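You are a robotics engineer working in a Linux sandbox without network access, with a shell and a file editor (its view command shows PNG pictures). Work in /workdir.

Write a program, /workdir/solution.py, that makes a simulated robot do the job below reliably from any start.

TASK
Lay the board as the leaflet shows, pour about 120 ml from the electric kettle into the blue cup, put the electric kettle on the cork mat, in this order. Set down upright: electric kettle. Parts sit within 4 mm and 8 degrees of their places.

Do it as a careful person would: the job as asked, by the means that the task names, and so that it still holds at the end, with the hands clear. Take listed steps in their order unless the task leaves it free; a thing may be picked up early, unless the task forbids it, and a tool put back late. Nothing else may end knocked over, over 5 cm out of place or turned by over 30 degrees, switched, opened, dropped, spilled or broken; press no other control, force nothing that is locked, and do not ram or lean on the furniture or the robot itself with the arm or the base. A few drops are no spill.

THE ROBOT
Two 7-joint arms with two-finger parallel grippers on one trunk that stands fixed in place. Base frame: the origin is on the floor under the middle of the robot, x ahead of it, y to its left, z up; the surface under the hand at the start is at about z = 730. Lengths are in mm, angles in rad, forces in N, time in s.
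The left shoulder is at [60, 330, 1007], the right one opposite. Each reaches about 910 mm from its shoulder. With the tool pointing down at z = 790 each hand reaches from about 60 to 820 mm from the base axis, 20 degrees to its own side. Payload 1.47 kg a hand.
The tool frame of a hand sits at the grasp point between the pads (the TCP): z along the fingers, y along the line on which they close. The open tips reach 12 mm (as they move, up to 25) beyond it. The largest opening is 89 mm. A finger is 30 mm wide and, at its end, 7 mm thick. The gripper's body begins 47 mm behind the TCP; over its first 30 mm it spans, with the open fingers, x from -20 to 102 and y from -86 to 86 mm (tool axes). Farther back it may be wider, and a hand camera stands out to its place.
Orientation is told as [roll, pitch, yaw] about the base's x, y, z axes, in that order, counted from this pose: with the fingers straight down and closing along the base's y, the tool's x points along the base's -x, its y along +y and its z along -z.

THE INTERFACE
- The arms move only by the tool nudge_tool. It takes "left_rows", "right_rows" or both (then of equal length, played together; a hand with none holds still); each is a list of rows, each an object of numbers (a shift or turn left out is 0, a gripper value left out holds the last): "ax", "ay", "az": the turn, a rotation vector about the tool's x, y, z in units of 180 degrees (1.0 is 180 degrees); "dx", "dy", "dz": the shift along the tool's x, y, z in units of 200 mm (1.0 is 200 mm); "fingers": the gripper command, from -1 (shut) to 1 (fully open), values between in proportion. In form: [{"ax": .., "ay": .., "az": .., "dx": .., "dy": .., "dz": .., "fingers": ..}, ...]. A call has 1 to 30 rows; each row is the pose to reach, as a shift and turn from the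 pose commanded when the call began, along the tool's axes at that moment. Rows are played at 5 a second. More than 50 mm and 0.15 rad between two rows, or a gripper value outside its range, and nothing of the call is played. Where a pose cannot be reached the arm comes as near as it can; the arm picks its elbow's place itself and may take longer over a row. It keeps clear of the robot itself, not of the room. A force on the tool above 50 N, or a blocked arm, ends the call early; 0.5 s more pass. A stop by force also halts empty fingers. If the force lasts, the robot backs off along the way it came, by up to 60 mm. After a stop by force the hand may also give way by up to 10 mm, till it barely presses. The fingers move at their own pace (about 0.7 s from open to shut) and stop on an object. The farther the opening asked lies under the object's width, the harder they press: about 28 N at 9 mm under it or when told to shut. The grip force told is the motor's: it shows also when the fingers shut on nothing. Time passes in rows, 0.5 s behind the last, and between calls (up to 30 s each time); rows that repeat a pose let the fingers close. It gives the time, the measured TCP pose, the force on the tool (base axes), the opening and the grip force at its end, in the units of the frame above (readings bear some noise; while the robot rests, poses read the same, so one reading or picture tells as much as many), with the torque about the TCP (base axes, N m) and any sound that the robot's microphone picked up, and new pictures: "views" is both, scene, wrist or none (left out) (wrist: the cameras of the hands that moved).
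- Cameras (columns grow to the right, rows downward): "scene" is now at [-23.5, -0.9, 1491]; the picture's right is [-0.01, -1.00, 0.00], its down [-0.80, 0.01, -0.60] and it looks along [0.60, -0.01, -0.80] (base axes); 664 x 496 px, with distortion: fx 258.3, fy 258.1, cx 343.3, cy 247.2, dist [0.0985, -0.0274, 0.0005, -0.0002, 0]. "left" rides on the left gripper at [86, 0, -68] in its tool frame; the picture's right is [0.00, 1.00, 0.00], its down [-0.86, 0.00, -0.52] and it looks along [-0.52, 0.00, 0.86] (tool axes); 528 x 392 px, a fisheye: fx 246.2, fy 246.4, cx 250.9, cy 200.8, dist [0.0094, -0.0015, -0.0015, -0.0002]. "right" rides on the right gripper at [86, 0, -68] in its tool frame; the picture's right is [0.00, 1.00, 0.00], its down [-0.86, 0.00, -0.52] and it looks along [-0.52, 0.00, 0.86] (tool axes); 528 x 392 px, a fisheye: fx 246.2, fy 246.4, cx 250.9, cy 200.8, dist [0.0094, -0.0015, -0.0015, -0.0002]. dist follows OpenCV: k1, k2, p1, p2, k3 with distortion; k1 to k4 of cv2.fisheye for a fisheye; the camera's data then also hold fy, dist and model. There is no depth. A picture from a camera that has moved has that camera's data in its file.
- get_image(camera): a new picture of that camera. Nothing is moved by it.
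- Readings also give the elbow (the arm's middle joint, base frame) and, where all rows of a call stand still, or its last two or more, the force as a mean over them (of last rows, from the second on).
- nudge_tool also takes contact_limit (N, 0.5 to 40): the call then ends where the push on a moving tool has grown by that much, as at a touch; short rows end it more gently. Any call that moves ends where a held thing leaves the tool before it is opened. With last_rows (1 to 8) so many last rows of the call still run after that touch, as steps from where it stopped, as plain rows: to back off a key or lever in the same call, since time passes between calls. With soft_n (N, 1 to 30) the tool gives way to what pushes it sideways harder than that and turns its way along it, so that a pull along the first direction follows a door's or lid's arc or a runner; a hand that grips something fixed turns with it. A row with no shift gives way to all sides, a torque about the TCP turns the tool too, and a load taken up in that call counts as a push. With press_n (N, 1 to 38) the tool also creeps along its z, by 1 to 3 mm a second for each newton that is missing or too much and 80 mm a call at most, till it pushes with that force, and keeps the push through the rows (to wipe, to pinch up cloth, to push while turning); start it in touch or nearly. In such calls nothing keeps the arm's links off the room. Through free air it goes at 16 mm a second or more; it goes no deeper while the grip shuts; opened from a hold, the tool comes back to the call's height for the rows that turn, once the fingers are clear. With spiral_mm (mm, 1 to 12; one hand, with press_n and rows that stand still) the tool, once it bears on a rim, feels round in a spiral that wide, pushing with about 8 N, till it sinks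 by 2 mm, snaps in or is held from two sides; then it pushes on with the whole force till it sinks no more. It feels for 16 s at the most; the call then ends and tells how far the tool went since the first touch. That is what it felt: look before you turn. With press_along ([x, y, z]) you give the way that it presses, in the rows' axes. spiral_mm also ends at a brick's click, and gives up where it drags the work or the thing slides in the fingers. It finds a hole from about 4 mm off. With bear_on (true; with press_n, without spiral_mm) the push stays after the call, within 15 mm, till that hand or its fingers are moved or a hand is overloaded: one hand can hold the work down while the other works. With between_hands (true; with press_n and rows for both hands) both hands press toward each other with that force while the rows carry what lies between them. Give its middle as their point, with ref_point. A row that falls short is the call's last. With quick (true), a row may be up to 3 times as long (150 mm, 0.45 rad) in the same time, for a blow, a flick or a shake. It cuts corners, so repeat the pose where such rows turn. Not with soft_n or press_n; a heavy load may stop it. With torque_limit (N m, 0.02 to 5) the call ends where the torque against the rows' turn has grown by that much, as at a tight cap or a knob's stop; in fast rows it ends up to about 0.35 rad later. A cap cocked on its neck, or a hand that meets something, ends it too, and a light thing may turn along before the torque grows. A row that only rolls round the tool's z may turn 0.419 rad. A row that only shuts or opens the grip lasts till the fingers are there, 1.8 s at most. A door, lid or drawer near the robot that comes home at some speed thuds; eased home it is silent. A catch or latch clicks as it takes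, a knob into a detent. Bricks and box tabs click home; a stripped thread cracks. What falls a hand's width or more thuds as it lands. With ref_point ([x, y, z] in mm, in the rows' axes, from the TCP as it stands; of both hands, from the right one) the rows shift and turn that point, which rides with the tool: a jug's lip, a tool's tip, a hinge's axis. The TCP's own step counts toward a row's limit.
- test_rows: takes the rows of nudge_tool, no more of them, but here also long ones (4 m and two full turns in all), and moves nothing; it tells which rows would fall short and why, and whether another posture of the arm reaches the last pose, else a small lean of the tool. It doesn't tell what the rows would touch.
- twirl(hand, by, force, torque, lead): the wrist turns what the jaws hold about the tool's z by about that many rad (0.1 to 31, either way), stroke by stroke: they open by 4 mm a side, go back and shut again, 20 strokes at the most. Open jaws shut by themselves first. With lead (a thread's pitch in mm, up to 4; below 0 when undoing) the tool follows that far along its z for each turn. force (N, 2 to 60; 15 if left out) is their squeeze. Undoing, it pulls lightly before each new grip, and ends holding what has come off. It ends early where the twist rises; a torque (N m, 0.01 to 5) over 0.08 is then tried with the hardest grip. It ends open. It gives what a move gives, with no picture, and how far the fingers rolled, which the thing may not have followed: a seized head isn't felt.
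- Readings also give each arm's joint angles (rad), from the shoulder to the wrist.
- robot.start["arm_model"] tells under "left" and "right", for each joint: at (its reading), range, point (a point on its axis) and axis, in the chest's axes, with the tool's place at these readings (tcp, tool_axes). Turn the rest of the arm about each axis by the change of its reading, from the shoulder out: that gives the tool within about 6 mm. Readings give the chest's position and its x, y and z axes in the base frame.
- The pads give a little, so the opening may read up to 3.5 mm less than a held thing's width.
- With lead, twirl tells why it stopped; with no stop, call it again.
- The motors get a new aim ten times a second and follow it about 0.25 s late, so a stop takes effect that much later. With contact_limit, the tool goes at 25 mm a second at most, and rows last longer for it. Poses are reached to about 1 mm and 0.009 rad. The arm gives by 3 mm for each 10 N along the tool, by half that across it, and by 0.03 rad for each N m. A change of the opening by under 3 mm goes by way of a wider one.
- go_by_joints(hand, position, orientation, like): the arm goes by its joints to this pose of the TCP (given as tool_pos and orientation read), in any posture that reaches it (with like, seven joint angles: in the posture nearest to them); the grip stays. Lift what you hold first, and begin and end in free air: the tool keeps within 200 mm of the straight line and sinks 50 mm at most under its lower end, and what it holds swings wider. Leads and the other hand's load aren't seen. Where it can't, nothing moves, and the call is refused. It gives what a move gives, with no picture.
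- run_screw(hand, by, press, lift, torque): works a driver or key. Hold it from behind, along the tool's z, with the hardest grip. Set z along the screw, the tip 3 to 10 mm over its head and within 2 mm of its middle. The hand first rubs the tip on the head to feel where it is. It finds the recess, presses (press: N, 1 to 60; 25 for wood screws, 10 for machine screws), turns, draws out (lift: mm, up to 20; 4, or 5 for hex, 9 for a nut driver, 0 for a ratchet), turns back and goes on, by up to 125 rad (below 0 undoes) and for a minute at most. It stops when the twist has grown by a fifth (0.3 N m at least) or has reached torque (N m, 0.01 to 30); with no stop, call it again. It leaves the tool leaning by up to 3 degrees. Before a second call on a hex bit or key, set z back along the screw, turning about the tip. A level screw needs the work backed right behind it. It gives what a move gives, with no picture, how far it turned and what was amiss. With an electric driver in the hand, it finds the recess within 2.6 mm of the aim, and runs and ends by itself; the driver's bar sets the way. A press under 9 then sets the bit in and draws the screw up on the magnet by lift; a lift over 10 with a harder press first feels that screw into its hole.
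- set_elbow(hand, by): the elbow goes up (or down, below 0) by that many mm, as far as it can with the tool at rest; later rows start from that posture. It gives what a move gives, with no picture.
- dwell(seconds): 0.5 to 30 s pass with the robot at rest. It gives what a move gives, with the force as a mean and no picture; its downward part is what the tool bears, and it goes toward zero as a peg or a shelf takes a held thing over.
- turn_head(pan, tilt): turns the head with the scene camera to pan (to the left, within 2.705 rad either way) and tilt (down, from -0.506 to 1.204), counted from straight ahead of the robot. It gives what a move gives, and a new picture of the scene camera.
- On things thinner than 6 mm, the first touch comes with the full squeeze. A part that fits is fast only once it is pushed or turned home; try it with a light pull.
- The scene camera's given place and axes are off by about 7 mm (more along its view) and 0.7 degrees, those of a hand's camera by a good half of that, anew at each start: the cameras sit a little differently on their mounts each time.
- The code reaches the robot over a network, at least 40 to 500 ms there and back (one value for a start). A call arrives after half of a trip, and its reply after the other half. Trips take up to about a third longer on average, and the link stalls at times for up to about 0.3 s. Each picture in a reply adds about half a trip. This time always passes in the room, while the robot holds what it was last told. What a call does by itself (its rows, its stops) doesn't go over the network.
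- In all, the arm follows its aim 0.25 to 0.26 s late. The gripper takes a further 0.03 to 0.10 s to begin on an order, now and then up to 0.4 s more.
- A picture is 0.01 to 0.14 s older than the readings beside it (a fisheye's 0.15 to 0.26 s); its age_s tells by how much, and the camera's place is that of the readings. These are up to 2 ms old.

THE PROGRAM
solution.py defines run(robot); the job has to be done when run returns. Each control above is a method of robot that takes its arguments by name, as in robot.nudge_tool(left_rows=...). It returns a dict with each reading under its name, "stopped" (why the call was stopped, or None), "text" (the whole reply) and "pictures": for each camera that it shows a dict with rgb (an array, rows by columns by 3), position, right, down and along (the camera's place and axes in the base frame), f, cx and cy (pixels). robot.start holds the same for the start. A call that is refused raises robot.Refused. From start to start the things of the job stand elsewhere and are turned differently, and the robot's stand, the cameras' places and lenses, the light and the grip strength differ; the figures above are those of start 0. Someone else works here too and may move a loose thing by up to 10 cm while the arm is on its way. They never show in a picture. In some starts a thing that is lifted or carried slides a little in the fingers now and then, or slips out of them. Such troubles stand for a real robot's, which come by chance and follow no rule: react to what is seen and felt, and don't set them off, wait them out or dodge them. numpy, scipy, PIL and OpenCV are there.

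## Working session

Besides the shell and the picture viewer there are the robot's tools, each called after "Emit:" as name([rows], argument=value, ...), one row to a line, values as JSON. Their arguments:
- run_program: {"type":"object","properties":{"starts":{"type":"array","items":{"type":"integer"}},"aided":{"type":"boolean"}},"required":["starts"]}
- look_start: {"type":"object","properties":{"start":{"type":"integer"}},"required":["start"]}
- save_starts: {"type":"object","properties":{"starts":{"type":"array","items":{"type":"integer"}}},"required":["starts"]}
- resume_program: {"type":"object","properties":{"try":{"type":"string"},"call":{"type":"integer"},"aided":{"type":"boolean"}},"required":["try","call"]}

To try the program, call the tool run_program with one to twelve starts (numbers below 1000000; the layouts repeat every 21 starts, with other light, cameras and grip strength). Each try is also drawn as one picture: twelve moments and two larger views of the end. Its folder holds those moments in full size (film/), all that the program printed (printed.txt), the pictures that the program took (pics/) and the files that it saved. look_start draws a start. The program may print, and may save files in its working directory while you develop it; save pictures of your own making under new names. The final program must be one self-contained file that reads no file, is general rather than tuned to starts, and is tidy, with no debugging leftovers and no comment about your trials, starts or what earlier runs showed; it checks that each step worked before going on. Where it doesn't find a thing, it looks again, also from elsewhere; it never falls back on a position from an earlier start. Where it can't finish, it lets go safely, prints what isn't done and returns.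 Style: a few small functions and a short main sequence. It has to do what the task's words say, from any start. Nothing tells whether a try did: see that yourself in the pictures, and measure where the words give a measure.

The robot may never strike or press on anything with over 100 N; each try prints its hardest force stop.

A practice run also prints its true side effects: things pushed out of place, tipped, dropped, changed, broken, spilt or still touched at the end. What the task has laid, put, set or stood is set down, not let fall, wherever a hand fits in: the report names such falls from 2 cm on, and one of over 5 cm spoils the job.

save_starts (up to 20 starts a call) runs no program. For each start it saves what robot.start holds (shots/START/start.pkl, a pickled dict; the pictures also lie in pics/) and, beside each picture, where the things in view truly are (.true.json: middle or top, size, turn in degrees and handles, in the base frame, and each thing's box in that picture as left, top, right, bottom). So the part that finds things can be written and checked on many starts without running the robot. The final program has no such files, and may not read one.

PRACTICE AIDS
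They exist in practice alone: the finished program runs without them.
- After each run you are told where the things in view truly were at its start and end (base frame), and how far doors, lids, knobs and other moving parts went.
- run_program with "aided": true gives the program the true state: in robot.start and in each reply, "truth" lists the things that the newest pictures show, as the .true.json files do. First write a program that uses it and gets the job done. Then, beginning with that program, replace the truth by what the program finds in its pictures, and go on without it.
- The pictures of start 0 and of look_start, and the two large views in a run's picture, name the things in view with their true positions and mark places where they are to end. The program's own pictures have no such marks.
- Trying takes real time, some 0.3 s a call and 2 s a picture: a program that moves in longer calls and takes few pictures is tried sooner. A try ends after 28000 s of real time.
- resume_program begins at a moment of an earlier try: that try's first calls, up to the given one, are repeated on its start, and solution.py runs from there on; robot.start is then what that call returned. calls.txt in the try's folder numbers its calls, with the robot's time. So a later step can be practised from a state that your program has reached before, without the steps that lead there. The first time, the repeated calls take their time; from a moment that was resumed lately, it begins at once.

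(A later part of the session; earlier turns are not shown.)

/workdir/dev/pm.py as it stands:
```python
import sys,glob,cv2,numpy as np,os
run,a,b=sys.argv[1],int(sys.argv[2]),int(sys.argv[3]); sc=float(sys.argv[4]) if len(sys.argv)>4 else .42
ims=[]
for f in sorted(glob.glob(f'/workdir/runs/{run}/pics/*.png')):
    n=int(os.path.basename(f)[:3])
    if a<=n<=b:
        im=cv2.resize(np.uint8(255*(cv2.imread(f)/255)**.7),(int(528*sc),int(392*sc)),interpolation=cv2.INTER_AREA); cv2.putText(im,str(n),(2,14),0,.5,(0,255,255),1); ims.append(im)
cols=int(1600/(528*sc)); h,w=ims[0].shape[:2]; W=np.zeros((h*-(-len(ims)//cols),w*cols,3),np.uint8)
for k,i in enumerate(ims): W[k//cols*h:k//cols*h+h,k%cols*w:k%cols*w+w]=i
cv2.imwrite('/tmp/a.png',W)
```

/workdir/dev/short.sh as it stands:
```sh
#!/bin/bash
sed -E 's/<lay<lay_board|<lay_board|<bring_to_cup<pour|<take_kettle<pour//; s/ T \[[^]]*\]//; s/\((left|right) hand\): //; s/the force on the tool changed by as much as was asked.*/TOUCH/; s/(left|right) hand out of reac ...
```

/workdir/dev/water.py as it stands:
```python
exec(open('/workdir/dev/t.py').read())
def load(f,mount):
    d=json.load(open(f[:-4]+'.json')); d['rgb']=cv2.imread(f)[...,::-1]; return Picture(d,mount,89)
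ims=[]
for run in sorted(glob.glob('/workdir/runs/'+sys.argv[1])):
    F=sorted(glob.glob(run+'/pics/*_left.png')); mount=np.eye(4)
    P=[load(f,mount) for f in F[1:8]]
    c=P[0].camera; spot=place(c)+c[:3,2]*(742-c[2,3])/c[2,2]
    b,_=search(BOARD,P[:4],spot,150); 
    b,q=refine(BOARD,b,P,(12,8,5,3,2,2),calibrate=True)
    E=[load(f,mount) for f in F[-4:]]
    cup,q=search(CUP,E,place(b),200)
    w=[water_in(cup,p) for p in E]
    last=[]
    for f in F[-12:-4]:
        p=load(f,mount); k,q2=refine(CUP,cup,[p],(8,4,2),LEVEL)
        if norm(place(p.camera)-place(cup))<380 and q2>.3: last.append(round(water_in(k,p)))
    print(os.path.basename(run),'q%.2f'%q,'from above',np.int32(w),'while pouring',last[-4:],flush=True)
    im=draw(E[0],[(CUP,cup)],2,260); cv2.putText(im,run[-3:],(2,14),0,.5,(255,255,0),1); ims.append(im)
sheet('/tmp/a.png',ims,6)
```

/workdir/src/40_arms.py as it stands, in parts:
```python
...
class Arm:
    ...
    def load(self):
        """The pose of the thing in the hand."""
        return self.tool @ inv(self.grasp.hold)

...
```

```bash
cd /workdir && cat > dev/seq.py <<'E'
import glob,json,sys,os,re,numpy as np
# B board round, F find, g approach picture, h picture with the part in hand
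for run in sorted(glob.glob('/workdir/runs/'+sys.argv[1])):
    s='';N=[]
    for f in sorted(glob.glob(run+'/pics/*.json'))[3:]:
        d=json.load(open(f)); t=np.degrees(np.arccos(-d['along'][2])); z=d['position'][2]; N.append(os.path.basename(f)[:3])
        s+='S' if 'scene' in f else 'r' if 'right' in f else 'b' if abs(t-30)<1.5 and z>972 else 'f' if abs(t-47)<1.5 and z>925 else 'x'
    k=s.index('r'); print(os.path.basename(run),s[:k].replace('bbbb','B ').replace('fff','F'),'|',re.sub(r'[xfb]{4,}',lambda m:'(%d)'%len(m[0]),s[k:]),N[k])
E
python3 dev/seq.py '039_*'; python3 dev/seq.py '04[67]_*'
```

```text
039_start210 SB xxxFbxxB FxxxB FxxxB  | rrrrrrrrrr(41)rrS(4) 177
039_start211 SB xxxFbxxB FxxxB FxxxB  | rrrrr(38)rrS(4) 175
039_start212 SxxxxxxxFxxxxxxxFxxxxxxxFxxxxxxxFxxxxxxx | rrrrr(42)rrS(4) 217
039_start213 SB xxxFbxxB FxxxB FxxxB  | rrrrrrrrrrrrrrr(40)rrS(4) 177
039_start214 SB xxxFbxxB FxxxB FxxxB  | rrrrrrrrrr(42)rrS(4) 174
039_start215 SB xxxFbxB FxxfB FxxB FxxxB FxxxB FxxFxxxB FxFxxxB  | rrrrr(44)rrS(4) 369
039_start216 SB xxxFbxxB FxxxB FxxxB  | rrrrrrrrrrrrrrr(42)rrS(4) 180
039_start217 SB xxxFbxxB FxxxB FxxxB FxxxB  | rrrrr(41)rrS(4) 238
039_start218 SB xxxFbxxB FxxxB FxxxB  | rrrrrrrrrrrrrrr(42)rrS(4) 240
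039_start219 SB xxxFbxxB FxxxB FxxxB  | rrrrrrrrrr(40)rrS(4) 173
039_start220 SB xxxFbxxB FxxxB FxxxB  | rrrrr(41)rrS(4) 179
046_start221 SB xxxFbxxB FxxxB FxxxB  | rrrrr(40)rrS(4) 178
046_start222 SB xxxFbxxB FxxxB FxxxB  | rrrrrrrrrr(38)rrS(4) 176
046_start223 SB xxxFbxxB FxxxB FxxxB FxxxB  | rrrrr(40)rrS(4) 227
046_start224 SB xxxFbxxB FxxxB FxxxB  | rrrrrrrrrr(36)rrS(4) 213
046_start225 SB xxxFxxxB FxxxB FxxxB  | rrrrr(37)rrS(4) 183
046_start226 SB xxxFbxxB FxxxB FxxxB  | rrrrrrrrrrrrrrr(40)rrS(4) 180
046_start227 SB xxxFbxxB FxxxB FxxxB  | rrrrrrrrrr(41)rrS(4) 177
046_start228 SB xxxFbxxB FxxxB FxxxB  | rrrSrrrrrrrrrrrrrrr(38)rrS(4) 176
046_start229 SB xxxFbxxB FxxxB FxxxB FxxxB FxxxB  | rrrrrrrrrr(40)rrS(4) 262
046_start230 SB xxxFbxxB FxxxB FxxxB  | rrrrrrrrrrrrrrr(42)rrS(4) 168
047_start231 SB xxxFbxxB FxxxB FxxxB  | rrrrrrrrrr(40)rrS(4) 174
047_start232 SB xxxFbxxB FxxxB FxxxB  | rrrrr(42)rrS(4) 175
047_start233 SB xxxFbxxB FxxxB FxxxB  | rrrrr(43)rrS(4) 174
047_start234 SB xxxFbxxB FxxxB FxxFxxxB  | rrrrrrrrrr(40)rrS(4) 197
047_start235 SB xxxFbxxB FxxxB FxxxB  | rrrrrrrrrr(40)rrS(4) 172
047_start236 SB xxxFbxxB FxxxB FxxxB  | rrrrr(42)rrS(4) 176
047_start237 SB xxxFbxB FxxB FxxfB FxxB FxxxB FxxxB FxxxB FxxxB FxxxB  | rrrrrrrrrrrrrrr(38)rrS(4) 430
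047_start238 SB xxxFbxxB FxxxB FxxxB FxxxB  | rrrrr(38)rrS(4) 226
047_start239 SB xxxFbxxB FxxxB FxxxB  | rrrrrrrrrrrrrrr(42)rrS(4) 177
047_start240 SB xxxFbxxB FxxxB FxxxB  | rrrrrrrrrr(41)rrS(4) 178
047_start241 SB xxxFbxxB FxxxB FxxxB  | rrrrr(36)rrS(4) 181
```

```bash
cd /workdir; python3 dev/pm.py 047_start237 28 260 .42
```

```text
(no output)
```

View /tmp/a.png

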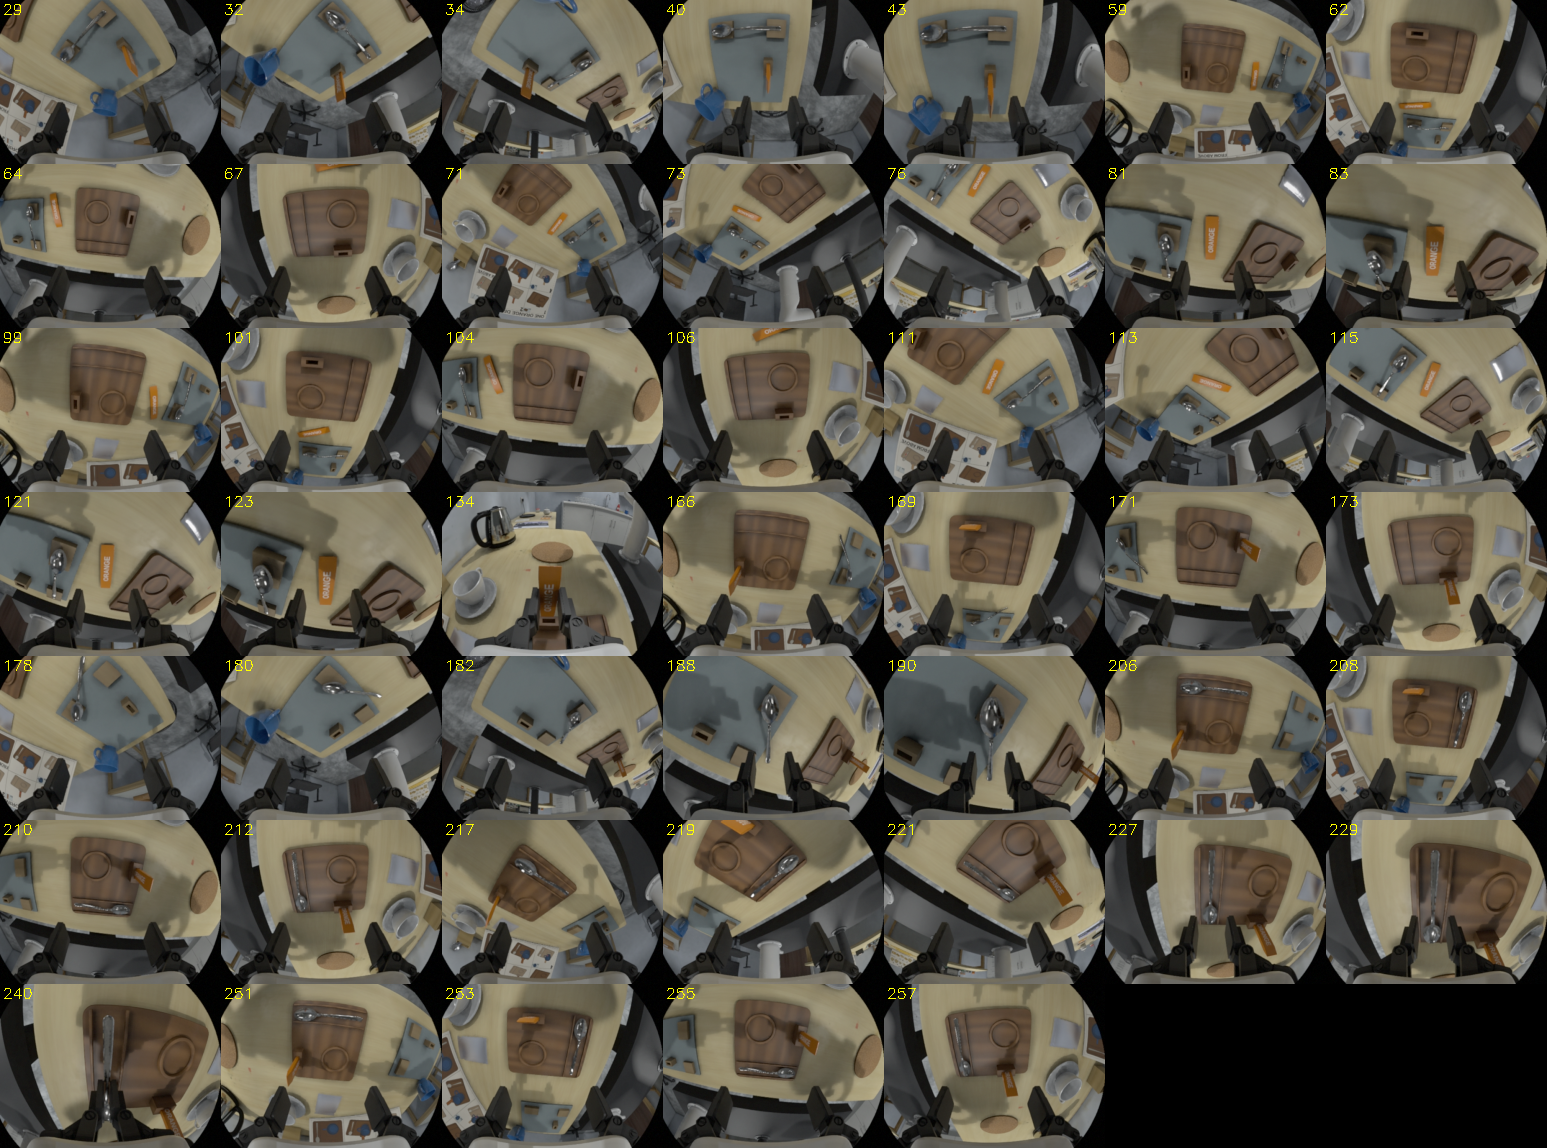

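```bash
cd /workdir && python3 dev/pm.py 047_start237 258 430 .36; grep -h '  grasp drink' runs/028_*/log.txt runs/033_*/log.txt runs/024_start63/log.txt | grep -v '90\.\]' | ./dev/short.sh 130 | head -20; awk 'NR>=28 && NR<=150 {printf "%s:%s%.1f ", $1, substr($4,1,2), $2-p} {p=$2}' runs/047_start237/calls.txt
```

```text
28/57 grasp drink stick 8 3.4301069653090073 -55.97383539980831 [-0. 0. -1.]
62/116 grasp drink stick 8 0.7651028200856997 -43.53329319885 [0. 0. -1.]
28/52 grasp drink stick 8 3.98500594476889 -72.93674623711641 [-0. 0. -1.]
62/108 grasp drink stick 12 17.200087426066446 -73.98858094522211 [0. 1. -0.2]
390/502 grasp drink stick 12 3.606411077874202 -86.34838814769175 [0. 1. -0.2]
28/52 grasp drink stick 8 8.610738146906833 -74.92874778219617 [-0. 0. -1.]
103/185 grasp drink stick 24 1.8068920360651772 -94.52401798844305 [0. 1. -0.2]
28/52 grasp drink stick 8 6.335234744483943 -69.07575176865454 [0. 0. -1.]
66/121 grasp drink stick 24 12.944771343205902 -48.510895487073675 [-0. -1. -0.2]
28/56 grasp drink stick 8 20.090856029482108 -79.71708077497361 [-0. 0. -1.]
99/175 grasp drink stick 4 3.4166131528382038 31.333991815862774 [-0. -1. -0.2]
28/54 grasp drink stick 8 15.185852175956004 -76.52931691339911 [0. 0. -1.]
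62/113 grasp drink stick 12 2.4972764033506496 -41.613267423079314 [-0. -1. -0.2]
28/55 grasp drink stick 8 2.755701929592294 -74.29846681761776 [-0. 0. -1.]
60/111 grasp drink stick 24 24.525272497015745 -71.94614302676703 [-0. -1. -0.2]
28/54 grasp drink stick 8 1.6527756835572083 -71.83160794909685 [0. 0. -1.]
98/177 grasp drink stick 24 3.647928721244938 -79.73175310335144 [0. 1. -0.2]
28/58 grasp drink stick 8 0.19445859484379285 -73.87388493099009 [-0. 0. -1.]
115/221 grasp drink stick 24 23.421051422623446 -89.73103891318661 [-0. -1. -0.2]
60/104 grasp drink stick 24 6.324261025897726 -51.547977430725616 [-0. -1. -0.2] [0. 24. 67.1]
28:ge0.1 29:nu2.1 30:go2.7 31:nu0.8 32:nu1.4 33:ge0.0 34:nu2.6 35:ge0.1 36:nu1.5 37:nu2.1 38:nu1.0 39:nu0.7 40:nu0.8 41:nu1.8 42:nu1.9 43:nu3.7 44:nu1.7 45:nu2.2 46:go1.2 47:nu1.8 48:ge0.0 49:nu3.8 50:ge0.0 51:nu3.5 52:ge0.0 53:nu3.5 54:ge0.1 55:nu1.3 56:go4.9 57:ge0.0 58:nu3.5 59:ge0.0 60:nu3.5 61:ge0.0 62:go3.6 63:nu1.1 64:nu1.4 65:ge0.0 66:nu2.7 67:ge0.0 68:nu1.1 69:nu2.2 70:nu0.9 71:nu1.8 72:nu2.0 73:nu2.4 74:nu1.8 75:nu2.2 76:nu1.0 77:go4.2 78:nu0.9 79:nu1.8 80:ge0.1 81:nu3.4 82:ge0.1 83:nu3.5 84:ge0.0 85:nu3.5 86:ge0.1 87:nu1.1 88:go5.3 89:nu0.8 90:ge0.0 91:nu3.5 92:ge0.1 93:nu3.5 94:ge0.0 95:nu1.8 96:go1.5 97:nu1.2 98:nu1.5 99:ge0.0 100:nu2.6 101:ge0.1 102:nu1.1 103:nu2.1 104:nu1.0 105:nu0.8 106:nu1.7 107:nu2.0 108:nu6.5 109:nu1.5 110:ge0.1 111:nu1.6 112:nu1.0 113:nu0.7 114:nu1.8 115:nu0.9 116:nu1.8 117:nu1.0 118:nu0.7 119:nu0.8 120:nu1.6 121:nu0.9 122:nu0.8 123:nu0.8 124:nu1.6 125:nu0.9 126:nu1.6 127:nu1.0 128:nu0.7 129:nu0.8 130:nu1.6 131:nu2.1 132:nu2.8 133:nu1.6 134:nu2.1 135:nu1.4 136:go4.8 137:nu1.0 138:nu1.8 139:ge0.1 140:nu3.5 141:ge0.0 142:nu3.5 143:ge0.1 144:nu3.5 145:ge0.0 146:nu1.4 147:go4.9 148:nu0.8 149:ge0.0 150:nu3.5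 
```

View /tmp/a.png

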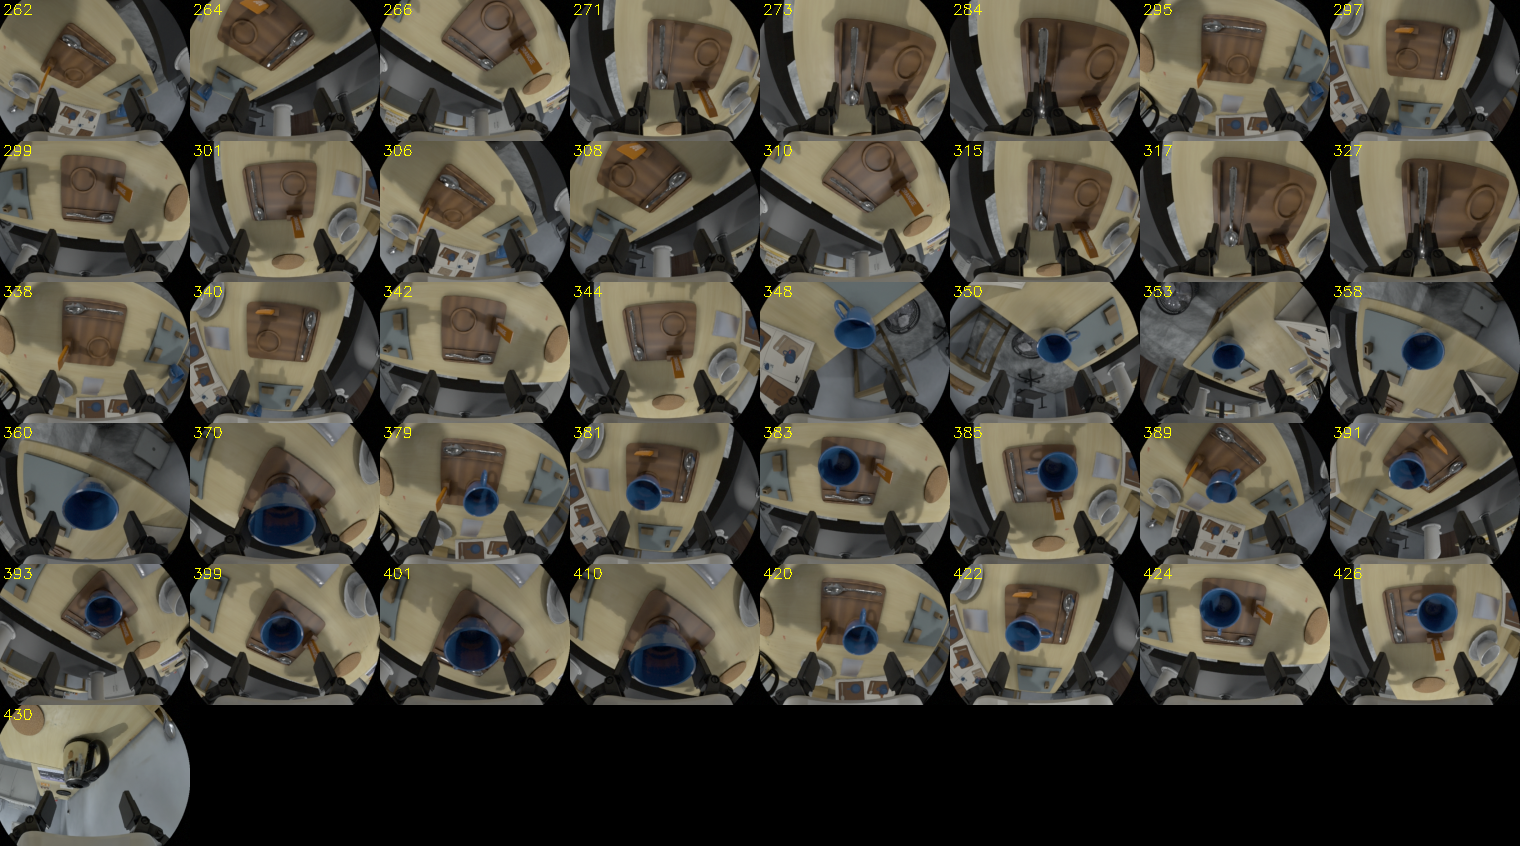

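```bash
cd /workdir && cmp solution.py /tmp/final_046.py && echo same && cat dev/score.py | head -60 && python3 dev/score.py <<'EOF'
231 466 -33 117 426 -92 117 436 28 -154 497 -39 116 467 -286 466 -289
232 448 48 -88 509 86 -88 451 -23 2 422 66 -88 379 -207 380 -212
233 354 -79 144 347 -149 144 298 -38 -126 385 -71 144 349 -403 358 -398
234 490 10 99 433 -34 99 478 79 -172 516 -4 99 452 -305 456 -299
235 393 -38 -175 433 -97 -175 323 -45 -85 410 -12 -175 420 -324 425 -320
236 399 -81 167 420 -149 167 331 -64 -104 425 -60 168 460 -376 461 -381
237 413 56 -176 452 -3 5 342 51 -85 430 83 -176 457 -323 458 -320
238 395 12 122 362 -51 122 358 70 -149 428 7 125 312 -257 312 -259
239 407 96 -167 455 44 -167 339 78 -76 422 123 -167 445 -201 450 -200
240 368 -1 -156 425 -44 -156 304 -29 -66 377 30 -157 370 -283 371 -283
241 450 -29 -89 511 7 -89 454 -99 1 425 -9 -88 387 -272 391 -271
EOF
```

```text
same
import numpy as np,sys
for l in sys.stdin:
    n,*v=map(float,l.split()); b,s,t,c=np.reshape(v[:12],(4,3)); a=np.radians(b[2]); R=np.array([[np.cos(a),np.sin(a)],[-np.sin(a),np.cos(a)]])
    print(int(n),*['%s %.1fmm %+.0fdeg;'%(k,np.linalg.norm(R@(p[:2]-b[:2])-q),(p[2]-b[2]-y+180)%360-180) for k,p,q,y in (('stick',s,(-35,62),0),('spoon',t,(70,0),90),('cup',c,(-20,-25),0))],'kettle %.0fmm'%np.hypot(v[12]-v[14],v[13]-v[15]))
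231 stick 0.7mm +0deg; spoon 2.2mm -1deg; cup 0.6mm -1deg; kettle 3mm
232 stick 0.9mm +0deg; spoon 1.2mm +0deg; cup 1.2mm +0deg; kettle 5mm
233 stick 1.3mm +0deg; spoon 0.6mm +0deg; cup 0.5mm +0deg; kettle 10mm
234 stick 1.3mm +0deg; spoon 1.1mm -1deg; cup 2.6mm +0deg; kettle 7mm
235 stick 0.4mm +0deg; spoon 0.9mm +0deg; cup 1.0mm +0deg; kettle 6mm
236 stick 0.9mm +0deg; spoon 1.3mm -1deg; cup 1.4mm +1deg; kettle 5mm
237 stick 0.5mm -179deg; spoon 1.2mm +1deg; cup 1.4mm +0deg; kettle 3mm
238 stick 1.1mm +0deg; spoon 1.4mm -1deg; cup 1.8mm +3deg; kettle 2mm
239 stick 0.5mm +0deg; spoon 2.3mm +1deg; cup 2.2mm +0deg; kettle 5mm
240 stick 0.6mm +0deg; spoon 0.5mm +0deg; cup 0.9mm -1deg; kettle 1mm
241 stick 0.4mm +0deg; spoon 2.8mm +0deg; cup 0.6mm +1deg; kettle 4mm
```

```bash
cd /workdir && python3 dev/water.py '047_*' 2>&1 | head -30; wc solution.py
```

```text
047_start231 q0.89 from above [121 121 121 120] while pouring [101, 105, 112, 122]
047_start232 q0.79 from above [121 117 117 115] while pouring [112, 114, 0, 0]
047_start233 q0.91 from above [131 134 129 129] while pouring [109, 107, 116, 125]
047_start234 q0.91 from above [119 124 120 119] while pouring [105, 110, 114, 120]
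047_start235 q0.91 from above [116 115 111 115] while pouring [102, 109, 118, 110]
047_start236 q0.89 from above [117 115 116 114] while pouring [103, 110, 113, 118]
047_start237 q0.89 from above [117 119 121 114] while pouring [103, 104, 109, 109]
047_start238 q0.92 from above [113 117 110 108] while pouring [97, 108, 114, 117]
047_start239 q0.91 from above [114 113 113 113] while pouring [106, 108, 110, 113]
047_start240 q0.94 from above [113 113 111 109] while pouring [99, 110, 112, 114]
047_start241 q0.86 from above [110 107 106 111] while pouring [97, 105, 112, 116]
 1398  8152 66871 solution.py
```

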